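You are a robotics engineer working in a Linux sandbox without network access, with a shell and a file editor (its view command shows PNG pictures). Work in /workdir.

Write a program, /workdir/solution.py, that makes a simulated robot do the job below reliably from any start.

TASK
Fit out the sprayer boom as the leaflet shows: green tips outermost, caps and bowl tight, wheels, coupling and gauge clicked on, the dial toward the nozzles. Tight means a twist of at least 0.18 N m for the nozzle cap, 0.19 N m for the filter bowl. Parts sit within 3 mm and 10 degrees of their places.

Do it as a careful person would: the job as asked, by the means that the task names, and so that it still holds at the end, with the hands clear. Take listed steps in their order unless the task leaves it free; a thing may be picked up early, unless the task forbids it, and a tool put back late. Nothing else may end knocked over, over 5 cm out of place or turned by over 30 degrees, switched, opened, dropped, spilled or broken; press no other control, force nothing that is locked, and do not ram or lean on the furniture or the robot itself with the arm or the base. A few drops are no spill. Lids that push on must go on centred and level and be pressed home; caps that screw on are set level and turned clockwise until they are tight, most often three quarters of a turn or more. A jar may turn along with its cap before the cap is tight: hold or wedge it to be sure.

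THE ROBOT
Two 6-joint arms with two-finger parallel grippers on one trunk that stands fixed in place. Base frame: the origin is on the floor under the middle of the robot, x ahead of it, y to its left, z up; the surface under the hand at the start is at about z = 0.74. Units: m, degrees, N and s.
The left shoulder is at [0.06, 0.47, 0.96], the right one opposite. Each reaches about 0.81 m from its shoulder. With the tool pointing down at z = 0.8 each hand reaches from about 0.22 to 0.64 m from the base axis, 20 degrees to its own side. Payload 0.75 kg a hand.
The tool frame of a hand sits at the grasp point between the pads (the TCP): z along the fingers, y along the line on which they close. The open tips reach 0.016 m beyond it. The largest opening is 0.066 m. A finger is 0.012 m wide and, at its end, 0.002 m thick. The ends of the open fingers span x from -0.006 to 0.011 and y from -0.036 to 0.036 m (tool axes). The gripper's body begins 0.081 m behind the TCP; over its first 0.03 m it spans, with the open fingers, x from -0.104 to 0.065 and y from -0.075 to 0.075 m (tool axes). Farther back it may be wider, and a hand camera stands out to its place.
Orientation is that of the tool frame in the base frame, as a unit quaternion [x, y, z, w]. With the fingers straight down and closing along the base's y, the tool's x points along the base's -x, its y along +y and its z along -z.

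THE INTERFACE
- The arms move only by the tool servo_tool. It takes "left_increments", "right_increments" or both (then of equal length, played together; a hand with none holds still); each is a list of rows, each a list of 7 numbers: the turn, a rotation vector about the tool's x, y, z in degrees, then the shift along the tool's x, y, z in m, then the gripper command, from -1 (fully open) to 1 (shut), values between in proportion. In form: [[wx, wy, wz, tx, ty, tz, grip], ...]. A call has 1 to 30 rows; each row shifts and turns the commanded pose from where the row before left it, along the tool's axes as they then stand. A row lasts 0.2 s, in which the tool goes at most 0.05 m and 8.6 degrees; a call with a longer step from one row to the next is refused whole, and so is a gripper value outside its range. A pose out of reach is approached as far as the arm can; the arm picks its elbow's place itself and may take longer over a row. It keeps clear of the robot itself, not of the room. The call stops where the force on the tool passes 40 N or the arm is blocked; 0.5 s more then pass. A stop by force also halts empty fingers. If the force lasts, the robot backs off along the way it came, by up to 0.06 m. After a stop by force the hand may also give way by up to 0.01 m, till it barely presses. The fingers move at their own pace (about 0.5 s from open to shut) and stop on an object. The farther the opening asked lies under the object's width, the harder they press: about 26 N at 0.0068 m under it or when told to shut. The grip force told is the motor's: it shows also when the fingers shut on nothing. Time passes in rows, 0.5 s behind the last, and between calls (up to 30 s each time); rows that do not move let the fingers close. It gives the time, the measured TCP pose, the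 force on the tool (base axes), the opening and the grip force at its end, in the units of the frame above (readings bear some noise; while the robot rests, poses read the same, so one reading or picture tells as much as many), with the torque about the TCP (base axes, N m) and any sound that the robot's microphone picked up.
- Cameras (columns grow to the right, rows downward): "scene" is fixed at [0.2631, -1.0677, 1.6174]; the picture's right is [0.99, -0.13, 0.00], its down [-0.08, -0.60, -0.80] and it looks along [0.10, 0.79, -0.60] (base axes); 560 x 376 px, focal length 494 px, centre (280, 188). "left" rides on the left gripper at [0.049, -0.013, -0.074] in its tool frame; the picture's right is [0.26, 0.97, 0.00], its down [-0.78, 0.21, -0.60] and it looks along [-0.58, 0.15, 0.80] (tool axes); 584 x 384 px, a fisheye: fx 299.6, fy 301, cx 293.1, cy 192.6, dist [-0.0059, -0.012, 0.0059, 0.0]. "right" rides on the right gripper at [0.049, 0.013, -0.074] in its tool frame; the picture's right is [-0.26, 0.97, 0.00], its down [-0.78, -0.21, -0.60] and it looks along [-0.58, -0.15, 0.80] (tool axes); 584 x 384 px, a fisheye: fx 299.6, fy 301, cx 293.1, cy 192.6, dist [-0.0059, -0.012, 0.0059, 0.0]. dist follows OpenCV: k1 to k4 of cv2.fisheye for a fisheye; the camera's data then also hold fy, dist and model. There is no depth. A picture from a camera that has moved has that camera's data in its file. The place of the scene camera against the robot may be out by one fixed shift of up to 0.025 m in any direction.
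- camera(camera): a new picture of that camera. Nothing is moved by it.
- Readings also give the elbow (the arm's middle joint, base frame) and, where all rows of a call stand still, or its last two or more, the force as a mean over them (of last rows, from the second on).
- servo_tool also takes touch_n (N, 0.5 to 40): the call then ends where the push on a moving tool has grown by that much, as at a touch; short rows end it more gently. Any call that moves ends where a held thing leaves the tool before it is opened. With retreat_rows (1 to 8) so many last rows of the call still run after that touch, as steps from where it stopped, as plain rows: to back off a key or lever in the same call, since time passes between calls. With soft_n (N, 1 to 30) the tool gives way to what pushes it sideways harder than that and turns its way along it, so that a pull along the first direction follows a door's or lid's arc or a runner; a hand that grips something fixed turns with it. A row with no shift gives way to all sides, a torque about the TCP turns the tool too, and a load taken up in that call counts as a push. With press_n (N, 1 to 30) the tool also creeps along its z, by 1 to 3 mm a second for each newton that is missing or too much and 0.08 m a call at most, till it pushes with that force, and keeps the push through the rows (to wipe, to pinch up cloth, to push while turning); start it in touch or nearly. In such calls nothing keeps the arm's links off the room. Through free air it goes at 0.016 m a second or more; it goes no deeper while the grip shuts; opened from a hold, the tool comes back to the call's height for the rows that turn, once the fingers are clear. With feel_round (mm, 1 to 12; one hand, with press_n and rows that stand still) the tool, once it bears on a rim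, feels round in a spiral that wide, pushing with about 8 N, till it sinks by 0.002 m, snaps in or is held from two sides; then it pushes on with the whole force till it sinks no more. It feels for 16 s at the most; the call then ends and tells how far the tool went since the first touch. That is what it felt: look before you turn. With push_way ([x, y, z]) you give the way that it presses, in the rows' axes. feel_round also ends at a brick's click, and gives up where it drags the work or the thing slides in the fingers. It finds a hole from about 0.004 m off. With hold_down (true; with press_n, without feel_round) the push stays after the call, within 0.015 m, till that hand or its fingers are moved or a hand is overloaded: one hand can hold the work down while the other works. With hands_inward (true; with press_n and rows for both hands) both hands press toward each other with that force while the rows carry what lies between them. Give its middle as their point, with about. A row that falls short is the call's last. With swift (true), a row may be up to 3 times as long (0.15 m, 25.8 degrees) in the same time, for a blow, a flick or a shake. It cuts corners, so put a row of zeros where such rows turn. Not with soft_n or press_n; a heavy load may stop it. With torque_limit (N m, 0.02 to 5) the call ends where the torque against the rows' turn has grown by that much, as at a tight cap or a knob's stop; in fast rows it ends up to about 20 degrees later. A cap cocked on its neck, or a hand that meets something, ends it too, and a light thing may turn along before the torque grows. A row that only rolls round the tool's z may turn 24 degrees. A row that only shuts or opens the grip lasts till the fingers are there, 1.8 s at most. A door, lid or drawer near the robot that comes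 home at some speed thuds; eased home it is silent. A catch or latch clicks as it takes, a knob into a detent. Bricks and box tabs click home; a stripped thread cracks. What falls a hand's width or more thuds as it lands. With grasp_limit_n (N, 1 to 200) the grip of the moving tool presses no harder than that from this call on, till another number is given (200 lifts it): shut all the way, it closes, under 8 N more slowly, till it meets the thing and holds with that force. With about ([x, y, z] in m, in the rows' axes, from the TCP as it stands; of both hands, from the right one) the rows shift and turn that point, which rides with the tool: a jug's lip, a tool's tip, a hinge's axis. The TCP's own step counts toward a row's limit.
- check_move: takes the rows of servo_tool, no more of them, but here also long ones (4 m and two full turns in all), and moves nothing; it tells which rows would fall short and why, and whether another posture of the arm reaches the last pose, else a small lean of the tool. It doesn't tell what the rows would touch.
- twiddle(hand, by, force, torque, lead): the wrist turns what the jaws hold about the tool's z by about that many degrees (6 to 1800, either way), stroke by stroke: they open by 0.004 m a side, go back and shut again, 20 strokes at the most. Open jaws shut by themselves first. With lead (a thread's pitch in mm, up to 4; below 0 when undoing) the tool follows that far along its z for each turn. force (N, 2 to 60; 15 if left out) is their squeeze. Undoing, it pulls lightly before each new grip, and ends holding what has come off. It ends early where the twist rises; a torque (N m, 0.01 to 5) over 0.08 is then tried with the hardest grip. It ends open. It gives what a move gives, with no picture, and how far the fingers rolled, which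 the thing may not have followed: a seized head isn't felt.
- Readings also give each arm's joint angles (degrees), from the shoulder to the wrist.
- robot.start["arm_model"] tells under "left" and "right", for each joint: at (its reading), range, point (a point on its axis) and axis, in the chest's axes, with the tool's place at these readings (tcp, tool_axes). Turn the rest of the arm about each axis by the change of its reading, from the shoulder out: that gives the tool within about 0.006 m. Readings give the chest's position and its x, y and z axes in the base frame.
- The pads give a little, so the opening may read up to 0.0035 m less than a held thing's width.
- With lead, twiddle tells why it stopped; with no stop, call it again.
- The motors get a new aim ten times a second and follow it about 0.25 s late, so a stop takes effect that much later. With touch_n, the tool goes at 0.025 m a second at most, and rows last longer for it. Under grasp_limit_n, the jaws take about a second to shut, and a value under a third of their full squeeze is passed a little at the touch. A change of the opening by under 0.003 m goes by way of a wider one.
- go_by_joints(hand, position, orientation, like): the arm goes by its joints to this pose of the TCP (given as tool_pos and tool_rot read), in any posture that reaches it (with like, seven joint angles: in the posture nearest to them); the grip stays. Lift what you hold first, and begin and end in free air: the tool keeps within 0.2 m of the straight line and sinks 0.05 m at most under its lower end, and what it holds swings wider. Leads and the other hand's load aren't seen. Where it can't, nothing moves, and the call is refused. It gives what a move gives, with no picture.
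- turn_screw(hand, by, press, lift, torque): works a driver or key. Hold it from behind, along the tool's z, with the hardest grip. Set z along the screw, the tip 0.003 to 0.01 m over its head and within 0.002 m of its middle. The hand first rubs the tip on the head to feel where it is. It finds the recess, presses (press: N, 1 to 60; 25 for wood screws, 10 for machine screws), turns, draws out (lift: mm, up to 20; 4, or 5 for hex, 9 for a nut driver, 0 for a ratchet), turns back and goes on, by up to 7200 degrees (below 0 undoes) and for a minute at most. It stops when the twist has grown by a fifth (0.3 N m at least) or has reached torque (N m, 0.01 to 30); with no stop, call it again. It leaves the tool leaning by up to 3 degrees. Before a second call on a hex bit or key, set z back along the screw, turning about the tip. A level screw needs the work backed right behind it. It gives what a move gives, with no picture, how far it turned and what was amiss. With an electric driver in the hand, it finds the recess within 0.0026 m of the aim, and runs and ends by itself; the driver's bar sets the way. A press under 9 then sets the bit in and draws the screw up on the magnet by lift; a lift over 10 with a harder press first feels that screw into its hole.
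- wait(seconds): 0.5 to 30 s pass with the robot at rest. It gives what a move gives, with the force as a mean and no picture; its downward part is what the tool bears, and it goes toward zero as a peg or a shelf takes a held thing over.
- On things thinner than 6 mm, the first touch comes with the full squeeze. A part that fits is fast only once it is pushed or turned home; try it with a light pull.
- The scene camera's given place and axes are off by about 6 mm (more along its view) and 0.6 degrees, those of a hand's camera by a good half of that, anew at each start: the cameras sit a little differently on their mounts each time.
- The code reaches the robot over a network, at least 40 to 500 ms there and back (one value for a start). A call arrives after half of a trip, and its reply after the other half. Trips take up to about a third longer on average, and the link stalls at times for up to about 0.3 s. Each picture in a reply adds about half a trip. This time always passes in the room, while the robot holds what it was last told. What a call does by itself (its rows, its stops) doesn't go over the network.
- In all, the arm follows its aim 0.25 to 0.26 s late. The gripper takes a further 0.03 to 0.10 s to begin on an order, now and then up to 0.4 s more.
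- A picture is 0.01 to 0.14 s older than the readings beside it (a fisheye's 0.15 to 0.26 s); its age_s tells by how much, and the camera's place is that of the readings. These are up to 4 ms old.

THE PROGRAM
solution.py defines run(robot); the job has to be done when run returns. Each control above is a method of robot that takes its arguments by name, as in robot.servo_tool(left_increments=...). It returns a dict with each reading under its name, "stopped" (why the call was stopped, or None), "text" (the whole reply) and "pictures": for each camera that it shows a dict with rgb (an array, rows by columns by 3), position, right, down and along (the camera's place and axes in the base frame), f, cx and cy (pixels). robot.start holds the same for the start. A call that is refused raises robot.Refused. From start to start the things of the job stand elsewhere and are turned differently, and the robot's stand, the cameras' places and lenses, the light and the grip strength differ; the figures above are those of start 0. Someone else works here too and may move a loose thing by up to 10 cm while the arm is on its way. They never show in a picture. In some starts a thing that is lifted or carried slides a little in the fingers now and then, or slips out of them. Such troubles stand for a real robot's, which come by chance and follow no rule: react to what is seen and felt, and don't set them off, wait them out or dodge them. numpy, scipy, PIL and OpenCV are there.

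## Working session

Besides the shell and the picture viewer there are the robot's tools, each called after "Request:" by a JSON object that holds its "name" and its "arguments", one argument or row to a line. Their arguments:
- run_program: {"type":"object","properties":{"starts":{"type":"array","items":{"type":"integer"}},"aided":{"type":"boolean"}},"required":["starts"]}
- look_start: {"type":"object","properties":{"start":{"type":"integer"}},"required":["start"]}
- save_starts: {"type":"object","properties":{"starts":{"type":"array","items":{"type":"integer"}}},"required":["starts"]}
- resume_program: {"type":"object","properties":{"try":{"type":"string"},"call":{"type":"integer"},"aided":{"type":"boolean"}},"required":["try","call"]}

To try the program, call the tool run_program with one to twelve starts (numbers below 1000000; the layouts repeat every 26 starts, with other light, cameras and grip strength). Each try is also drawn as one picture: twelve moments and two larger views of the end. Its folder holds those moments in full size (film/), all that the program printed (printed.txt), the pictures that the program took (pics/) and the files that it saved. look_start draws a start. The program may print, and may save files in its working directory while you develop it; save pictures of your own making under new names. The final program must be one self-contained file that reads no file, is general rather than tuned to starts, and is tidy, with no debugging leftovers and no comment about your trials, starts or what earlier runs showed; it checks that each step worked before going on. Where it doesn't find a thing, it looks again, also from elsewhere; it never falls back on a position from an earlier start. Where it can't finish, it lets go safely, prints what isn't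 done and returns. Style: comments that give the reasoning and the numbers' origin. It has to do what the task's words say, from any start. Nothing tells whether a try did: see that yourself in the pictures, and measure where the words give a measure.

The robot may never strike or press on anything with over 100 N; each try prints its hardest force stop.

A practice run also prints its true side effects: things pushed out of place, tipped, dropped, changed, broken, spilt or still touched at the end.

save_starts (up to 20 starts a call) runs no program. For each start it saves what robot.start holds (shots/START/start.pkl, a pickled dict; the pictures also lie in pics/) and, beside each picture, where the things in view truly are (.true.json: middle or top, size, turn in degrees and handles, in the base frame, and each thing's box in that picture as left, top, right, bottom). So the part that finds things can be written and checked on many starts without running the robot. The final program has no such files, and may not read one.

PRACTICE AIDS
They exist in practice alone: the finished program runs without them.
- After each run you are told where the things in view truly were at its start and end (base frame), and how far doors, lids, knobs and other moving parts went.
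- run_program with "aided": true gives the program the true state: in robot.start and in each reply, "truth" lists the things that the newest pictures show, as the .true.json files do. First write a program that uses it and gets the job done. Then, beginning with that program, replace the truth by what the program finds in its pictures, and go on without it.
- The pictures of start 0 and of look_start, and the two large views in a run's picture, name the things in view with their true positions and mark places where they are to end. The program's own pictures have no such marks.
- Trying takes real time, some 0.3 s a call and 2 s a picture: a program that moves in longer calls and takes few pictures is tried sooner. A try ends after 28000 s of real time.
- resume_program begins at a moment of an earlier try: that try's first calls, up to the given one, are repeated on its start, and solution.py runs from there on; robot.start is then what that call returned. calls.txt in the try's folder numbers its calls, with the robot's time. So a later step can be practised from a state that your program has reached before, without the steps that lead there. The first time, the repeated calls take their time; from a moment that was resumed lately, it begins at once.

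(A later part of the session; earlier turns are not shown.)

```bash
cd /workdir && cat src/10_geometry.py src/40_arm.py
```

```text
import copy
import itertools
import re

import cv2
import numpy as np
from scipy.optimize import least_squares
from scipy.spatial import ConvexHull
from scipy.spatial.transform import Rotation

MM = 1e-3
DEG = np.pi / 180
EX, EY, UP = np.eye(3)


# ---------------------------------------------------------------- geometry
# Poses are 4 x 4 matrices, in metres; angles are in radians.

def norm(v):
    return np.linalg.norm(v, axis=-1)


def unit(v):
    v = np.asarray(v, float)
    return v / np.maximum(norm(v), 1e-12)[..., None]


def level(v):
    """The horizontal share of a vector."""
    return np.asarray(v, float) * [1, 1, 0]


def rot(vector):
    return Rotation.from_rotvec(vector).as_matrix()


def rotvec(matrix):
    return Rotation.from_matrix(matrix[:3, :3]).as_rotvec()


def yaw_matrix(a):
    return np.array([[np.cos(a), -np.sin(a), 0], [np.sin(a), np.cos(a), 0], [0, 0, 1]])


def pitch_matrix(a):
    return np.array([[np.cos(a), 0, np.sin(a)], [0, 1, 0], [-np.sin(a), 0, np.cos(a)]])


def angle_between(a, b):
    return np.arccos(np.clip(unit(a) @ unit(b), -1, 1))


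def swing(a, b):
    """The shortest turn that takes direction a to direction b."""
    return rot(unit(np.cross(a, b) + 1e-12 * EX) * angle_between(a, b))


def wrap(angle, period=2 * np.pi):
    return (angle + period / 2) % period - period / 2


def frame(turn=np.eye(3), place=(0, 0, 0)):
    pose = np.eye(4)
    pose[:3, :3], pose[:3, 3] = turn, place
    return pose


def shift(offset):
    return frame(place=offset)


def raised(pose, height):
    return shift(UP * height) @ pose


def inv(pose):
    return frame(pose[:3, :3].T, -pose[:3, :3].T @ pose[:3, 3])


def apply(pose, points):
    return np.asarray(points) @ pose[:3, :3].T + pose[:3, 3]


def turn_about(point, turn):
    return frame(turn, point - turn @ point)


def grid(*axes):
    return np.stack(np.meshgrid(*axes, indexing="ij"), -1).reshape(-1, len(axes))


def spread(*deviations):
    """The information matrix of independent errors with these deviations."""
    return np.diag(1 / np.square(deviations))


# ---------------------------------------------------------------- solids

def lathe(profile, at=(0, 0, 0), axis=UP):
    """Cone faces from a profile in mm.

    The profile lists (radius, height) points, up the outside and in over the
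    top; a colour between them paints the faces that follow.
    """
    faces, last, colour = [], None, None
    for entry in profile:
        if len(entry) == 3:
            colour = entry
            continue
        if last is not None:
            faces.append(("cone", np.multiply(at, MM), axis, np.multiply([*last, *entry], MM), colour))
        last = entry
    return faces


def hull(corners, colour):
    return [("hull", np.multiply(corners, MM), colour)]


def box(xs, ys, zs, colour):
    return hull(list(itertools.product(xs, ys, zs)), colour)


class Shape:
    """A rigid thing of cone faces and convex blocks, to be seen along rays."""

    SIDE_SHADE = 0.62   # a wall's brightness against a top's, lit from above

    def __init__(self, pieces, spacing):
        cones = [p[1:] for p in pieces if p[0] == "cone"]
        self.origin, self.axis, profile, colour = (
            np.array([c[i] for c in cones], float).reshape(-1, n) for i, n in enumerate((3, 3, 4, 3)))
        self.r0, self.z0, self.r1, self.z1 = profile.T
        self.length = np.hypot(self.r1 - self.r0, self.z1 - self.z0)
        # Each face is the line n_r * r + n_z * z = offset, turned round its axis.
        self.n_r, self.n_z = (self.z1 - self.z0) / self.length, (self.r0 - self.r1) / self.length
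        self.offset = self.n_r * self.r0 + self.n_z * self.z0
        self.colour = colour * self._shade(self.n_z * self.axis[:, 2])
        self.blocks = []
        edges = self._rims(spacing)
        for _, corners, paint in (p for p in pieces if p[0] == "hull"):
            edges += self._add_block(corners, paint, spacing)
        self.points, self.tangents = (np.concatenate(e) for e in zip(*edges))
        counts = np.where(abs(self.n_r) > 0.1, np.round(self.length / spacing), 0).astype(int)
        self.limb_face = np.repeat(np.arange(len(counts)), counts)
        self.limb_share = np.concatenate([(np.arange(n) + 0.5) / max(n, 1) for n in [0, *counts]])
        self.centre = (self.points.min(0) + self.points.max(0)) / 2
        self.radius = norm(self.points - self.centre).max() + spacing

    def _shade(self, upward):
        return (self.SIDE_SHADE + (1 - self.SIDE_SHADE) * np.clip(upward, 0, 1))[:, None]

    def _rims(self, spacing):
        rims = {}
        for origin, axis, *ends in zip(self.origin, self.axis, self.r0, self.z0, self.r1, self.z1):
            for r, z in (ends[:2], ends[2:]):
                turn = np.linspace(0, 2 * np.pi, int(2 * np.pi * r / spacing), endpoint=False)
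                out = np.c_[np.cos(turn), np.sin(turn), 0 * turn] @ swing(UP, axis).T
                rims[(*origin, r, z)] = (origin + z * axis + r * out, np.cross(axis, out))
        return list(rims.values())

    def _add_block(self, corners, paint, spacing):
        body = ConvexHull(corners)
        planes = np.unique(body.equations.round(8), axis=0)
        self.blocks.append((planes, np.multiply(paint, self._shade(planes[:, 2]))))
        on_plane = abs(corners @ planes[:, :3].T + planes[:, 3]) < 1e-6
        edges = []
        for i, j in itertools.combinations(range(len(corners)), 2):
            normals = planes[on_plane[i] & on_plane[j], :3]
            if len(normals) > 1 and (normals @ normals.T).min() < 0.9:
                line = corners[j] - corners[i]
                share = np.linspace(0, 1, int(norm(line) / spacing + 0.37) + 2)[1:-1, None]
                edges.append((corners[i] + share * line, unit(line) + 0 * share))
        return edges

    def cast(self, eye, rays):
        """Depth and colour of the first face that each ray from the eye meets."""
        depth, colour = np.full(len(rays), np.inf), np.zeros((len(rays), 3))
        if len(self.r0):
            start = eye - self.origin
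            z, dz = (start * self.axis).sum(1), rays @ self.axis.T
            a, b, c = 1 - dz ** 2, rays @ start.T - z * dz, (start ** 2).sum(1) - z ** 2
            k, dk, weight = self.offset - self.n_z * z, -self.n_z * dz, self.n_r ** 2 + 1e-10
            qa, qb, qc = weight * a - dk ** 2, weight * b - k * dk, weight * c - k ** 2
            ray, face = np.nonzero((qb ** 2 * (1 + 1e-12) > qa * qc) & (qa != 0))
            qa, qb, a, b, dz = (v[ray, face] for v in (qa, qb, a, b, dz))
            found = np.full((len(rays), len(z)), np.inf)
            for sign in (-1, 1):
                t = (sign * np.sqrt(abs(qb ** 2 - qa * qc[face])) - qb) / qa
                out = np.sqrt(abs(a * t * t + 2 * b * t + c[face])) - self.r0[face]
                up = z[face] + t * dz - self.z0[face]
                along = up * self.n_r[face] - out * self.n_z[face]
                hit = ((t > 0) & (along >= 0) & (along <= self.length[face])
                       & (abs(out * self.n_r[face] + up * self.n_z[face]) < 1e-5))
                found[ray[hit], face[hit]] = np.minimum(found[ray[hit], face[hit]], t[hit])
            depth, colour = found.min(1), self.colour[found.argmin(1)]
        for planes, paints in self.blocks:
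            closing = rays @ planes[:, :3].T + 1e-12
            t = -(planes[:, :3] @ eye + planes[:, 3]) / closing
            entries = np.where(closing < 0, t, -np.inf)
            enter, leave = entries.max(1), np.where(closing > 0, t, np.inf).min(1)
            hit = (enter > 0) & (enter < leave) & (enter < depth)
            depth[hit], colour[hit] = enter[hit], paints[entries[hit].argmax(1)]
        return depth, colour

    def edges(self, eye):
        """Points and tangents of all rims, creases and outlines, seen from the eye."""
        i, share = self.limb_face, self.limb_share
        axis, start = self.axis[i], eye - self.origin[i]
        height = (start * axis).sum(1)
        toward = start - height[:, None] * axis
        cos = (self.offset[i] - self.n_z[i] * height) / (self.n_r[i] * norm(toward) + 1e-12)
        cos, toward = np.clip(cos, -1, 1)[:, None], unit(toward)
        dr, dz = (self.r1 - self.r0)[i, None], (self.z1 - self.z0)[i, None]
        points, tangents = [self.points], [self.tangents]
        for side in (-1, 1):
            out = cos * toward + side * np.sqrt(1 - cos ** 2) * np.cross(axis, toward)
            line = dr * out + dz * axis
            points.append(self.origin[i] + self.r0[i, None] * out + self.z0[i, None] * axis + share[:, None] * line)
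            tangents.append(unit(line))
        return np.concatenate(points), np.concatenate(tangents)


# ---------------------------------------------------------------- an arm

class Trouble(Exception):
    """A step did not work out."""


DOWNWARD = np.diag([-1.0, 1.0, -1.0])


def facing(heading, lean=0.0):
    """A hand whose camera looks along a heading, its fingers leaning that way."""
    return rot(UP * heading) @ rot(-EY * lean) @ DOWNWARD


def camera_pose(picture):
    axes = np.array([picture["right"], picture["down"], picture["along"]]).T
    return frame(Rotation.from_matrix(axes).as_matrix(), picture["position"])


def straight(start, end, step, turn=6 * DEG):
    """Evenly spaced poses from one to another."""
    way, about_axis = (end - start)[:3, 3], rotvec(end @ inv(start))
    count = int(max(norm(way) / step, norm(about_axis) / turn)) + 1
    return [frame(rot(about_axis * i / count) @ start[:3, :3], start[:3, 3] + way * i / count) for i in range(1, count + 1)]


class Arm:
    """One arm: its chain, the errors of its readings, and moves of its hand.

    The angles are: turn of the base, lean of the upper arm from upright, bend
    of the elbow from straight, then the wrist's roll, pitch and roll.
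    """

    STIFFNESS = np.array([100, 265, 227, 40, 75, 22])   # N m a radian, from the torques read against the joints' lag

    def __init__(self, robot, side):
        self.robot, self.side, self.reply = robot, side, robot.start
        model = robot.start["arm_model"][side]
        chest = frame(np.array(robot.start["chest axes"]).T, robot.start["chest position"])
        self.shoulder, elbow, wrist, tcp = apply(chest, [*np.array(model["point"])[[1, 3, 5]], model["tcp"]])
        self.upper, self.fore, self.last = norm(elbow - self.shoulder), norm(wrist - elbow), norm(tcp - wrist)
        upper = elbow - self.shoulder
        lean = np.arctan2(upper @ unit(level(wrist - self.shoulder)), upper[2])
        self.lean_limit = lean + (model["range"][1][1] - model["at"][1]) * DEG
        self.tool = self.aim = self._tool_in(robot.start)
        self.given_mounts = [inv(self.tool) @ camera_pose(robot.start["pictures"][side])]
        self.mount = inv(HAND_IN_TOOL) @ self.given_mounts[0]
        self.error = np.zeros(13)       # zeros of the joints, turn and shift of the hand, height of the base
        self.touch_up = np.eye(4)       # what the newest sight of the boom adds to that, near where it was had
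        self.wanted = self.angles       # the angles at which the joints would rest, if nothing were in the way
        self.trend = np.zeros(6)        # the way that each joint last went, -1 to 1
        self.doubt = 99                 # of how far the joints rest from their aims, in units of their scatter squared
        self.push = 0.0                 # N with which it is told to press down
        self.latched = False            # whether the last sound heard was a snap, rather than the pop of one let go
        self.opening, self.view = FULL_OPENING, None

    # --- the chain

    def _tool_in(self, reply):
        return frame(Rotation.from_quat(reply[self.side + "_tool_rot"]).as_matrix(), reply[self.side + "_tool_pos"])

    def _chain(self, q):
        upper = yaw_matrix(q[0]) @ pitch_matrix(q[1])
        fore = upper @ pitch_matrix(q[2])
        tool = fore @ yaw_matrix(q[3]) @ pitch_matrix(q[4]) @ yaw_matrix(q[5])
        return frame(tool, self.shoulder + self.upper * upper[:, 2] + self.fore * fore[:, 2] + self.last * tool[:, 2])

    def _angles(self, tool):
        x, y, z = tool[:3, 3] - self.last * tool[:3, 2] - self.shoulder
        cos = (x * x + y * y + z * z - self.upper ** 2 - self.fore ** 2) / (2 * self.upper * self.fore)
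        base, bend = np.arctan2(y, x), np.arccos(min(1.0, max(-1.0, cos)))
        lean = np.arctan2(np.hypot(x, y), z) - np.arctan2(self.fore * np.sin(bend), self.upper + self.fore * np.cos(bend))
        w = (yaw_matrix(base) @ pitch_matrix(lean + bend)).T @ tool[:3, :3]
        return np.array([base, lean, bend, np.arctan2(w[1, 2], w[0, 2]),
                         np.arccos(min(1.0, max(-1.0, w[2, 2]))), np.arctan2(w[2, 1], -w[2, 0])])

    def hand_for(self, q, error):
        """Where the hand truly is when the joints read q."""
        return shift(UP * error[12]) @ self._chain(q + error[:6]) @ HAND_IN_TOOL @ frame(rot(error[6:9]), error[9:12])

    def angles_for(self, hand):
        """What the joints read when the hand truly is at this pose."""
        tool = hand @ inv(HAND_IN_TOOL @ frame(rot(self.error[6:9]), self.error[9:12]))
        return self._angles(shift(-UP * self.error[12]) @ inv(self.touch_up) @ tool) - self.error[:6]

    def strain(self, hand):
        """How awkward a pose is for the arm: 0 at ease, about 1 near a joint's limit, infinite beyond.

        A nearly straight elbow or wrist counts as a limit, as the arm is unsteady there.
        """
        q = self.angles_for(hand) / DEG
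        left = np.array([(self.lean_limit / DEG - 2 - q[1]) / 6, (q[2] - 18) / 30, (135 - q[2]) / 15, (115 - abs(q[3])) / 80,
                         (q[4] - 10) / 20, (120 - q[4]) / 15, (168 - abs(q[5])) / 60])
        if left.min() < 0 or hand[0, 3] - self.last * hand[0, 2] < 0.18:    # or the wrist is at the chest
            return np.inf
        return np.square(1 - np.minimum(left, 1)).sum()

    def heading_to(self, point):
        return np.arctan2(point[1] - self.shoulder[1], point[0] - self.shoulder[0])

    # --- readings

    @property
    def angles(self):
        return self._angles(self.tool)

    @property
    def hand(self):
        return self.touch_up @ self.hand_for(self.angles, self.error)

    @property
    def goal(self):
        """Where the hand was last sent."""
        return self.touch_up @ self.hand_for(self.wanted, self.error)

    @property
    def width(self):
        return self.reply[self.side + "_width"]

    def fingers(self, view, width=None):
        """The fingers, as something that hides part of a view."""
        pieces = finger_pair(FINGER_WEDGE, width or self.width) + finger_pair(FINGER_ROOT, width or self.width)
        return Shape(pieces, 20 * MM), view.pose @ inv(self.mount)

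    def placed(self, view):
        """An earlier view, placed by what is now known of the arm's errors."""
        return view.moved(self.hand_for(view.angles, self.error) @ self.mount)

    def _listen(self, text):
        for sound in re.findall(r"snap|click|pop", " ".join(re.findall(r"heard:.*", text))):
            self.latched = sound != "pop"

    def look(self):
        reply = self.robot.camera(camera=self.side)
        self._listen(reply["text"])
        picture = reply["pictures"][self.side]
        given = camera_pose(picture)
        self.given_mounts.append(inv(self.tool) @ given)
        mount = np.median(self.given_mounts, axis=0)
        self.tool = given @ inv(frame(rot(rotvec(mount)), mount[:3, 3]))
        self.view = View(picture, self.hand @ self.mount, self.angles)
        return self.view

    def find_mount(self, views):
        """Places the camera on the hand, by where the open fingers show in its pictures."""
        roots = [(Shape(finger_pair(FINGER_ROOT, FULL_OPENING), 20 * MM), np.eye(4))]
        wedges = Shape(finger_pair(FINGER_WEDGE, FULL_OPENING), 1.5 * MM)
        fit = Fit([(view.moved(self.mount), roots) for view in views], wedges, np.eye(4),
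                  spread(*[1e-6] * 3, *[6 * MM] * 3), (30, 10, 3))
        if fit.share < 0.4:
            raise Trouble(f"the {self.side} camera does not show the fingers")
        self.mount = inv(fit.pose) @ self.mount

    # --- moves

    def _send(self, aims, **options):
        """Plays rows that lead the commanded pose through these; tells whether all of them ran."""
        rows, start = [], self.aim
        for end in aims:
            turn, way = rotvec(inv(start) @ end), end[:3, 3] - start[:3, 3]
            count = int(max(norm(turn) / (8.4 * DEG), norm(way) / 0.049)) + 1   # a row's limits
            rows += [np.r_[turn / count / DEG, (start[:3, :3] @ rot(turn * i / count)).T @ way / count,
                           1 - 2 * self.opening / FULL_OPENING].tolist() for i in range(count)]
            start = end
        for first in range(0, len(rows), 30):
            self.reply = self.robot.servo_tool(**{self.side + "_increments": rows[first:first + 30]}, **options)
            self.tool = self._tool_in(self.reply)
            self._listen(self.reply["text"])
            if self.reply["stopped"] or "out of reach" in self.reply["text"]:
                self._rest_here()
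                return False
        self.aim = start
        return True

    def _rest_here(self):
        self.aim, self.wanted, self.trend, self.push, self.doubt = self.tool, self.angles, np.zeros(6), 0.0, 99

    def _aim_for(self, q):
        """Friction makes each joint trail its aim, so it is aimed ahead by that much.

        The angles are from moves there and back; the shoulder's grows with the reach. Without
        this the joints would start one after the other, and a lift would begin with a 7 mm swerve.
        A push is shared out by the joints' levers; simply aiming lower would also push sideways.
        """
        place = self.hand_for(q, self.error)[:3, 3]
        levers = np.array([self.hand_for(q + step, self.error)[2, 3] - place[2] for step in 1e-5 * np.eye(6)]) / 1e-5
        friction = np.array([0.3, 1.4 * norm(level(place - self.shoulder)), 0.32, 0.11, 0.12, 0.2]) * DEG
        return self._chain(q + self.trend * friction - self.push * levers / self.STIFFNESS)

    def follow(self, hands, rest=0, free=True, push=0.0, **options):
        """Takes the hand through these poses, one a row, then rests for some rows.

        Where a move in free air ends shows how the arm sags there, and later moves allow for that.
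        Every move also scatters by about 0.7 mm, so the misses of short ones are averaged.
        """
        aims, start = [], self.wanted
        for hand in hands + hands[-1:] * max(rest, int(abs(push - self.push) / 2) + 1 - len(hands)):
            q = self.angles_for(hand)
            q[1], q[2] = min(q[1], self.lean_limit - 1.2 * DEG), max(q[2], 12 * DEG)
            self.trend = np.clip(self.trend + (q - self.wanted) / (0.03 * DEG), -1, 1)
            self.wanted, self.push = q, self.push + np.clip(push - self.push, -2, 2)
            aims.append(self._aim_for(q))
        done = self._send(aims, **options)
        if free:
            if not done or norm((self.hand - self.goal)[:3, 3]) > 30 * MM:
                self._rest_here()
                raise Trouble(f"the {self.side} arm was stopped on its way")
            self.doubt += 0.25 + (abs(self.wanted - start).max() / (10 * DEG)) ** 2
            self.doubt /= self.doubt + 1
            self.wanted = self.wanted + self.doubt * (self.angles - self.wanted)
            self.aim = self._aim_for(self.wanted)
        return done

    def go(self, hand, step=10 * MM, **options):
        return self.follow(straight(self.goal, hand, step), **options)

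    def relax(self):
        """Eases the aim back to where the joints are, so that the hand neither presses on nor pulls."""
        self._send(straight(self.aim, self.tool, 4 * MM))
        aim = self.aim
        self._rest_here()
        self.aim = aim

    def settle(self, hand, within):
        """Goes to a pose, and again while the hand rests outside these bounds along its axes."""
        for _ in range(4):
            self.go(hand, 3 * MM)
            note('      settle', (inv(hand) @ self.hand)[:3, 3] / MM)  #D
            if (abs(inv(hand) @ self.hand)[:3, 3] < within).all():
                break

    def set_opening(self, opening, **options):
        self.opening = min(opening, FULL_OPENING)
        self._send([self.aim], **options)
```

```bash
cd /workdir && cat src/70_plan.py src/75_crew.py
```

```text
# ---------------------------------------------------------------- keeping clear

def skin(corners, spacing):
    """Points all over the convex hull of some corners, given in mm."""
    corners, points = np.array(list(corners), float), []
    for a, b, c in corners[ConvexHull(corners).simplices]:
        shares = grid(*[np.linspace(0, 1, int(2 * norm(side) / spacing) + 2) for side in (b - a, c - a)])
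        points.append(a + shares[shares.sum(1) < 1.001] @ [b - a, c - a])
    points = np.concatenate([corners, *points])
    return points[np.union1d(np.unique((points / spacing).round(), axis=0, return_index=True)[1], range(len(corners)))] * MM


# The hand as seen from the side: a finger with its knuckle; the rail, the camera, the bracket and the wrist.
FINGER_SKIN = skin(FINGER_WEDGE + [(x, y, z) for y in (5, 30) for x, z in ((-27, -68), (25, -68), (-20, -95), (15, -95))], 5)
BODY_SKIN = np.concatenate([skin(itertools.product(*sides), 14) for sides in (
    ((-25, 18), (-77, 77), (-92, -125)), ((18, 66), (-25, 25), (-84, -112)),
    ((-113, -25), (-26, 26), (-118, -168)), ((-40, 35), (-35, 35), (-105, -250)))])


def hand_skin(opening):
    finger = FINGER_SKIN + EY * opening / 2
    return np.concatenate([finger, finger * [1, -1, 1], BODY_SKIN])


class Relief:
    """The heights of all that is on the bench. A hand that is above them can also go straight up."""

    CELL, CORNER, SIZE = 1.5 * MM, np.array([0.1, -0.9]), np.array([600, 1200])
    MARGINS = 0, 1, 2, 3, 4, 6, 8       # in cells
    patches = {}

    def __init__(self, solids):
        heights = np.full(self.SIZE, TABLE_Z, np.float32)
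        heights[:self._cells(np.array([0.18, 0]))[0]] = 0.85      # the stand that bears the arms
        for shape, pose in solids:
            key = shape, pose.tobytes()
            if key not in self.patches:
                self.patches[key] = self._patch(shape, pose)
            cells, tops = self.patches[key]
            heights[cells] = np.maximum(heights[cells], tops)
        # Heights are known better than places, so a margin counts only a third upward.
        self.maps = np.stack([cv2.dilate(heights, cv2.getStructuringElement(cv2.MORPH_ELLIPSE, (2 * n + 1,) * 2))
                              + np.float32(n * self.CELL / 3) for n in self.MARGINS], -1)

    def _cells(self, points):
        return np.clip(np.round((points[..., :2] - self.CORNER) / self.CELL).astype(int), 0, self.SIZE - 1)

    def _patch(self, shape, pose):
        outline = self._cells(apply(pose, shape.points))
        cells = grid(*(np.arange(low, high + 1) for low, high in zip(outline.min(0), outline.max(0))))
        eye = apply(pose, shape.centre) + 30 * UP
        rays = unit(np.c_[self.CORNER + cells * self.CELL, np.full(len(cells), TABLE_Z)] - eye)
        return tuple(cells.T), eye[2] + shape.cast(apply(inv(pose), eye), rays @ pose[:3, :3])[0] * rays[:, 2]

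    def clearance(self, points):
        """The widest margin that these points all keep; below 0 if they touch something."""
        kept = (points[:, 2:] > self.maps[tuple(self._cells(points).T)]).all(0).sum()
        return (-1, *self.MARGINS)[kept] * self.CELL

    def rise(self, points):
        """How far the points have to go up to keep the widest margin."""
        return (self.maps[(*self._cells(points).T, -1)] - points[:, 2]).max()


# ---------------------------------------------------------------- planning a part's way

class Grasp:
    """A pinch across a part's axis: spin turns it about that axis, pitch about the line between the pads."""

    SPARE = 8 * MM          # of opening, on the way in and out

    def __init__(self, kind, spin, width, pitch):
        self.width, self.pitch, self.opening = width, pitch, width + self.SPARE
        depth = 4.5 * MM if abs(pitch) < 50 * DEG else 3.2 * MM     # a lying part leaves less room under the pinch
        self.pose = frame(facing(spin, pitch), UP * kind.pinch) @ shift(UP * depth)


def pose_cost(arm, relief, hand, points, overtravel=0.0):
    """What speaks against working at a pose: strain there and on the way up, a tight squeeze, a strong lean."""
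    cost = arm.strain(raised(hand, -overtravel))
    if cost < np.inf:
        cost = max(cost, arm.strain(raised(hand, 40 * MM)))
    if cost == np.inf:
        return cost
    clearance = relief.clearance(apply(hand, points))
    if clearance <= 0:
        return np.inf if clearance < 0 else 20.0
    # Lamps mirror in what the camera sees from straight above, and wash its colours out.
    glare = max(0.0, 1 - angle_between(hand[:3, :3] @ arm.mount[:3, 3], UP) / (27 * DEG))
    return cost + (4 * MM / clearance) ** 2 + (angle_between(hand[:3, 2], -UP) / (38 * DEG)) ** 3 + 0.7 * glare


class Choices:
    """The cost of each grasp, by grip and pitch, on a part at a pose."""

    PITCHES = np.r_[np.arange(-48, 49, 6), np.arange(55, 160, 7), -np.arange(55, 160, 7), 180] * DEG

    def __init__(self, arm, relief, kind, pose, grips=None, overtravel=0.0):
        self.arm, self.kind, self.pose, self.grips = arm, kind, pose, grips or kind.grips
        self.costs = np.full((len(self.grips), len(self.PITCHES)), np.inf)
        for i, (spin, width) in enumerate(self.grips):
            points = hand_skin(width + Grasp.SPARE)
            downward = np.cos(self.PITCHES) * pose[2, 2] - np.sin(self.PITCHES) * (pose[2, :3] @ yaw_matrix(spin)[:, 0])
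            if abs(pose[2, :3] @ yaw_matrix(spin)[:, 1]) < 0.25:    # both fingers at about one height
                for j in np.flatnonzero(downward > np.cos(80 * DEG)):
                    self.costs[i, j] = pose_cost(arm, relief, pose @ self.grasp(i, j).pose, points, overtravel)

    def grasp(self, i, j):
        return Grasp(self.kind, *self.grips[i], self.PITCHES[j])


class Move:
    """The best way for an arm to take a part from one pose to another with one grasp.

    If the part may end turned anyhow about its axis, the two ends need only share their pitch.
    """

    def __init__(self, picks, places, any_spin):
        costs = picks.costs + (places.costs.min(0) if any_spin else places.costs)
        i, j = np.unravel_index(costs.argmin(), costs.shape)
        self.arm, self.grasp, self.cost = picks.arm, picks.grasp(i, j), costs[i, j]
        hand = places.pose @ places.grasp(places.costs[:, j].argmin() if any_spin else i, j).pose
        self.end = hand @ inv(self.grasp.pose)


def free_spots(bench, relief, cost, count):
    """The cheapest places apart from each other, with 35 mm of bare bench all round."""
    places = apply(bench.boom.pose, grid(np.arange(-0.165, 0.15, 0.015), np.arange(-0.54, 0.55, 0.015), [0]))
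    around = grid(*[np.array([-22, 0, 22]) * MM] * 2, [6 * MM])
    chosen = []
    for place in sorted(places, key=cost):
        if len(chosen) < count and all(norm(place - c) > 0.07 for c in chosen) and relief.rise(place + around) < 0:
            chosen.append(place)
    return chosen


class Planner:
    """Plans a part's next move: to its seat if one grasp will do, else to a free spot on the way there.

    Setting a part down lets the other hand take over, and lets a fallen part be stood up in stages.
    """

    RELAY = 1.5     # the cost of setting a part down
    STAGES = 4

    def __init__(self, arms, bench, thing, seat):
        self.arms, self.bench, self.thing, self.kind = arms, bench, thing, thing.kind
        self.relief, self.any_spin = Relief(bench.fixtures() + bench.loose(thing)), seat.any_spin
        grips = [(spin * DEG, self.kind.grips[0][1]) for spin in range(0, 360, 12)] if self.any_spin else None
        self.picks = self.choices(thing.pose)
        self.places = [Choices(arm, self.relief, self.kind, seat.pose(bench.boom.pose), grips, seat.overtravel) for arm in arms]
        if seat.joint == SCREWED:       # the hand needs room to turn: 24 degrees either way, better 48
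            for places in self.places:
                turned = np.array([np.roll(places.costs, steps, 0) for steps in range(-4, 5)])
                places.costs = (turned[2:7].max(0) + np.minimum(turned, 12).mean(0)) / 2
        self.direct = min((Move(a, b, self.any_spin) for a, b in zip(self.picks, self.places)), key=lambda move: move.cost)

    def choices(self, pose):
        return [Choices(arm, self.relief, self.kind, pose) for arm in self.arms]

    def stations(self, rests):
        """Both hands' choices on the part, resting in these ways between the arms or near where it is."""
        def reaches(place):
            return np.array([norm(place - arm.shoulder) for arm in self.arms])

        spots = free_spots(self.bench, self.relief, lambda place: reaches(place).max() + max(0, 0.32 - place[0]), 3)
        spots += free_spots(self.bench, self.relief, lambda place: norm(place - self.thing.centre) + abs(reaches(place) - 0.5).min(), 2)
        return [self.choices(upright(*spot[:2], yaw) @ rest)
                for spot in spots for rest in rests for yaw in self.kind.yaws(rest, 45 * DEG)]

    def relay(self, stations):
        """Total cost and first move of the best way by some of these stations."""
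        leaving = np.array([[choices.costs for choices in station] for station in stations])     # station, arm, grip, pitch
        arriving = leaving.min(2, keepdims=True) if self.kind.round else leaving
        onward = np.array([places.costs.min(0, keepdims=True) if self.any_spin else places.costs for places in self.places])
        for _ in range(self.STAGES):
            remaining = self.RELAY + (leaving + onward).min((1, 2, 3), keepdims=True)
            onward = np.minimum(onward, (arriving + remaining).min(0))
        moves = [(rest, Move(a, b, self.kind.round))
                 for rest, station in zip(remaining.flat, stations) for a, b in zip(self.picks, station)]
        return min(((rest + move.cost, move) for rest, move in moves), key=lambda way: way[0])

    def best(self):
        """The next move, and whether it ends at the seat."""
        cost, move, stations = self.direct.cost, self.direct, []
        for good_enough, rests in ((self.RELAY + 1, self.kind.rests[:1]), (6, self.kind.rests[1:] * (not self.thing.standing))):
            if cost > good_enough and rests:
                stations += self.stations([rest for rest in rests if rest[2, 2] > -0.9])
                cost, move = min((cost, move), self.relay(stations), key=lambda way: way[0])
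        if cost == np.inf:
            raise Trouble(f"no hand gets at the {self.kind.name}")
        return move, move is self.direct


# ---------------------------------------------------------------- the leaflet's steps

LOOSE, SCREWED, CLICKED = "loose", "screwed", "clicked"


class Seat:
    """A part's place on the boom, in mm, with the heights of its foot as it meets its mate,
    when the hand has slid it on as far as it goes without force, and when it is home."""

    SLACK = 2.5 * MM

    def __init__(self, kind, x, y, joint, mouth, slid, home):
        self.kind, self.joint, self.any_spin = kind, joint, kind is not GAUGE
        self.place, self.depth, self.proud = np.array([x, y, home]) * MM, (mouth - home) * MM, (slid - home) * MM
        self.overtravel = 15 * MM if joint == CLICKED else 0.0      # the soft arm presses by being aimed lower
        self.name = f"{kind.name} at {y} mm along the boom"

    def pose(self, boom):
        return boom @ shift(self.place)

    def has(self, boom, pose, height):
        """Whether a part at this pose is on the seat's axis, rightly turned, and no more than a height from home.

        The task allows 3 mm and 10 degrees; a little is kept back for the error of the pictures.
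        """
        off = inv(self.pose(boom)) @ pose
        turn = angle_between(off[:3, 2], UP) if self.any_spin else norm(rotvec(off))
        return norm(off[:2, 3]) < self.SLACK and off[2, 3] < height + self.SLACK and turn < 8 * DEG

    @property
    def under(self):
        """The seat of the part that this one covers, if any."""
        return [seat for seat in SEATS[:SEATS.index(self)] if (seat.place[:2] == self.place[:2]).all()][-1:]


SEATS = ([Seat(STRAINER, NOZZLE_X, y, LOOSE, 74, 52, 48) for y in NOZZLE_YS]
         + [Seat(GREEN_TIP if abs(y) > 100 else RED_TIP, NOZZLE_X, y, LOOSE, 77, 72, 72) for y in NOZZLE_YS]
         + [Seat(CAP, NOZZLE_X, y, SCREWED, 79.5, 66, 64) for y in NOZZLE_YS]
         + [Seat(SCREEN, FEED_X, FILTER_Y, LOOSE, 60.4, 48, 48), Seat(BOWL, FEED_X, FILTER_Y, SCREWED, 100, 54, 48)]
         + [Seat(WHEEL, VALVE_X, y, CLICKED, 69.7, 59.5, 57) for y in VALVE_YS]
         + [Seat(GAUGE, FEED_X, SOCKET_Y, CLICKED, 67.2, 51.5, 50), Seat(COUPLING, FEED_X, PLUG_Y, CLICKED, 71.9, 60, 52)])


# ---------------------------------------------------------------- moving about and looking round

class Crew:
    """Both arms at the bench. One works at a time, while the other waits at its side."""

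    CRUISE = TABLE_Z + 90 * MM      # above the tallest loose thing, wherever it may have been put
    LOOKOUT = TABLE_Z + 215 * MM

    def __init__(self, robot):
        self.arms = [Arm(robot, "left"), Arm(robot, "right")]
        self.boom = Boom(self.arms)
        self.bench = Bench(self.boom)
        self.away = list(self.arms)     # the arms that are not parked
        self.outlooks = []

    def relief(self, but=None):
        return Relief(self.bench.fixtures() + self.bench.loose(but))

    def travel(self, arm, goal, load=np.zeros((0, 3)), rest=2):
        """Straight up, across by the joints and straight down. load: points of what the hand holds."""
        for other in [other for other in self.away if other is not arm]:
            self.park(other)
        self.away = [arm]
        self._fly(arm, goal, load, rest)

    def park(self, arm):
        self._fly(arm, frame(facing(0), (0.28, 1.2 * arm.shoulder[1], 1.0)), np.zeros((0, 3)), 0)
        self.away = [other for other in self.away if other is not arm]

    def _fly(self, arm, goal, load, rest):
        far = norm(level((goal - arm.goal)[:3, 3])) > 0.05
        if far:
            arm.touch_up = np.eye(4)
        start = arm.goal
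        first, last = arm.angles_for(start), arm.angles_for(goal)
        count = int(max(norm((goal - start)[:3, 3]) / 0.03, abs(last - first).max() / (6 * DEG))) + 1
        shares = (1 - np.cos(np.linspace(0, np.pi, count + 1))) / 2
        path = [arm.touch_up @ arm.hand_for(first + share * (last - first), arm.error) for share in shares]
        if self.boom.pose is not None:
            relief, points = self.relief(), np.r_[hand_skin(arm.opening), hand_skin(arm.width), load]
            needs = [hand[2, 3] + max(relief.rise(here) + 14 * MM, far * self.CRUISE - here[:, 2].min())
                     for hand in path for here in [apply(hand, points)]]
            if any(need > hand[2, 3] for need, hand in zip(needs, path)):
                path = [raised(hand, max(0, max(needs) - hand[2, 3])) for hand in path]
                path = straight(start, path[0], 20 * MM) + path + straight(path[-1], goal, 20 * MM)
        arm.follow(path, rest)

    def outlook(self, arm, place, heading, lean=0.0):
        """A hand pose at this place, leaning outward as far as its reach asks; None if it is too far."""
        outward = unit(np.cross(place - arm.shoulder, UP))
        for extra in np.arange(0, 30, 4) * DEG:
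            hand = frame(rot(outward * extra) @ facing(heading, lean), place)
            if arm.strain(hand) < 0.6:
                return hand
        return None

    def calibrate(self):
        """Each arm looks at the boom in varied postures, which shows the errors of its readings."""
        views = []
        for arm in self.arms:
            side, mine, found = np.sign(arm.shoulder[1]), [], 0
            # x, y toward the arm's own side, height over the bench, heading toward that side, lean
            for x, y, z, heading, lean in ((0.27, 0.1, 0.26, 0, 0), (0.36, 0.0, 0.2, -50, 20), (0.42, 0.2, 0.19, -70, 0),
                                           (0.5, 0.15, 0.18, -120, 0), (0.46, 0.1, 0.26, 0, 0), (0.42, 0.05, 0.17, -20, 20),
                                           (0.33, 0.1, 0.19, 20, 0), (0.4, 0.12, 0.15, -45, 10), (0.3, 0.25, 0.26, -20, 0),
                                           (0.3, -0.05, 0.24, -20, 10), (0.45, 0.3, 0.24, -90, 0)):
                hand = self.outlook(arm, np.array([x, side * y, TABLE_Z + z]), side * heading * DEG, lean * DEG)
                if hand is not None and found < 8:
                    self.travel(arm, hand)
                    mine.append(arm.look())
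                    if len(mine) == 3:
                        arm.find_mount(mine)
                    for view in mine[-1:] if len(mine) > 3 else mine * (len(mine) == 3):
                        found += self.boom.sight(arm, view)
            if found < 4:
                raise Trouble(f"the {arm.side} camera does not find the boom")
            views += [(arm, view) for view in mine]
            note('cal', arm.side, found, len(mine), arm.error[:9] / DEG, arm.error[9:] / MM, arm.mount[:3, 3] / MM)  #D
        views = [(view, arm.fingers(view)) for arm, view in views for view in [arm.placed(view)]]
        for view, fingers in views:
            if self.bench.leaflet_edges < 60 and view.shows(view.project(apply(self.boom.pose, 0.22 * EX))):
                self.bench.find_leaflet(view, fingers)
        return [self.bench.glance(view, fingers) for view, fingers in views]

    def chances(self, view, depth):
        """For each spot of the bench, the chance that a view reveals a thing there."""
        pixels, way = view.project(self.spots), self.spots - view.eye
        seen = view.shows(pixels, 15) & (sample(cv2.erode(np.minimum(depth, 9), np.ones((9, 9))), pixels) > norm(way))
        return (seen * np.interp(norm(way), (0.35, Bench.SIGHT), (0.6, 0))
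                * np.interp(np.arccos(-unit(way)[:, 2]) / DEG, (12, 25, 50, 65), (0.2, 1, 1, 0.4)))    # glare, or hidden

    def plan_outlooks(self, sample_view):
        for arm in self.arms:
            for x, y, heading in grid((0.27, 0.37, 0.47, 0.56), np.arange(-0.6, 0.61, 0.12), np.arange(-135, 136, 45) * DEG):
                hand = self.outlook(arm, np.array([x, y, self.LOOKOUT]), heading)
                if hand is not None:
                    view = sample_view.moved(hand @ arm.mount)
                    depth = view.render([arm.fingers(view), *self.bench.fixtures()], 8)[0]
                    self.outlooks.append((arm, hand, self.chances(view, depth)))

    def search(self, unseen, done, lost=(), looks_left=14):
        """Looks from wherever most of the likely spots come into sight, until done() holds."""
        fresh = np.ones(len(self.outlooks))
        for _ in range(looks_left):
            if done():
                break
            effort = [0.6 + norm((hand - arm.goal)[:3, 3]) + 0.4 * (arm not in self.away) for arm, hand, _ in self.outlooks]
            wanted = unseen + sum(8 * (norm(level(self.spots - thing.centre)) < 20 * MM)
                                  for thing in self.bench.things if not thing.sure)
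            best = np.argmax(fresh * [chances @ wanted for _, _, chances in self.outlooks] / effort)
            (arm, hand, chances), fresh[best] = self.outlooks[best], 0
            arm.opening = FULL_OPENING
            self.travel(arm, hand)
            self.bench.notice(self.glance(arm), lost)
            unseen *= 1 - chances
            note('  search', arm.side, hand[:2, 3], unseen.mean().round(2), [sum(t.sure and t.kind is k for t in self.bench.things) for k in Bench.KINDS])  #D
        return done()

    def view(self, arm, others=()):
        """A new view, its colours set by the bench and, near the boom, its place by the boom."""
        view = arm.look()
        self.bench.balance(view, arm.fingers(view))
        if self.boom.near(arm.hand[:3, 3]):
            view = self.boom.touch_up(arm, view, [*others, *self.bench.fixtures()[1:], *self.bench.loose()])
        return view

    def glance(self, arm, others=()):
        view = self.view(arm, others)
        return self.bench.glance(view, arm.fingers(view))

    def over(self, hand):
        """The pose straight over a hand's, at which its fingers are free to open and shut."""
        points = apply(hand, np.concatenate([hand_skin(share * FULL_OPENING) for share in (0, 0.5, 1)]))
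        return raised(hand, self.relief().rise(points) + 15 * MM)

    def stand_back(self, arm, point, near):
        """Takes the camera to where it sees a point aslant, and from another side than at a pose close by."""
        arm.opening, solids, options = FULL_OPENING, self.bench.fixtures() + self.bench.loose(), []
        for heading in np.arange(0, 360, 20) * DEG:
            place = level(point - 0.09 * yaw_matrix(heading)[:, 0]) + UP * max(self.CRUISE + 12 * MM, point[2] + 45 * MM)
            hand = self.outlook(arm, place, heading)
            if hand is not None:
                view = arm.view.moved(hand @ arm.mount)
                pixels = view.project(point + 8 * MM * np.r_[np.eye(3), -np.eye(3)])
                depths = view.expect(pixels, [arm.fingers(view, FULL_OPENING), *solids])[0]
                hidden = 1 - np.mean(view.shows(pixels, 20) & (depths > norm(point - view.eye) - 30 * MM))
                alike = max(0.0, 1 - angle_between(view.eye - point, apply(near, arm.mount[:3, 3]) - point) / (30 * DEG))
                way = abs(arm.angles_for(hand) - arm.angles_for(near)).max()
                options.append((arm.strain(hand) + 5 * hidden + 3 * alike + way, hand))
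        relief = Relief(solids)
        for _, hand in sorted(options, key=lambda option: option[0]):
            rise = relief.rise(apply(hand, hand_skin(FULL_OPENING))) + 15 * MM
            if rise < 40 * MM:
                return self.travel(arm, raised(hand, max(0, rise)))
        raise Trouble(f"the {arm.side} camera gets no view")

    def stock(self, kind):
        return [thing for thing in self.bench.things if thing.kind is kind and thing.sure]

    def survey(self):
        """Finds the boom, the parts and what else stands about."""
        glances = self.calibrate()
        self.spots = apply(self.boom.pose, grid(np.arange(-0.21, 0.27, 0.015), np.arange(-0.57, 0.58, 0.015), [22 * MM]))
        self.plan_outlooks(glances[0].view)
        unseen = np.ones(len(self.spots))
        for glance in glances:
            self.bench.notice(glance)
            unseen *= 1 - self.chances(glance.view, glance.depth)
        kinds = [seat.kind for seat in SEATS]
        self.search(unseen, lambda: all(len(self.stock(kind)) >= kinds.count(kind) for kind in kinds))
```

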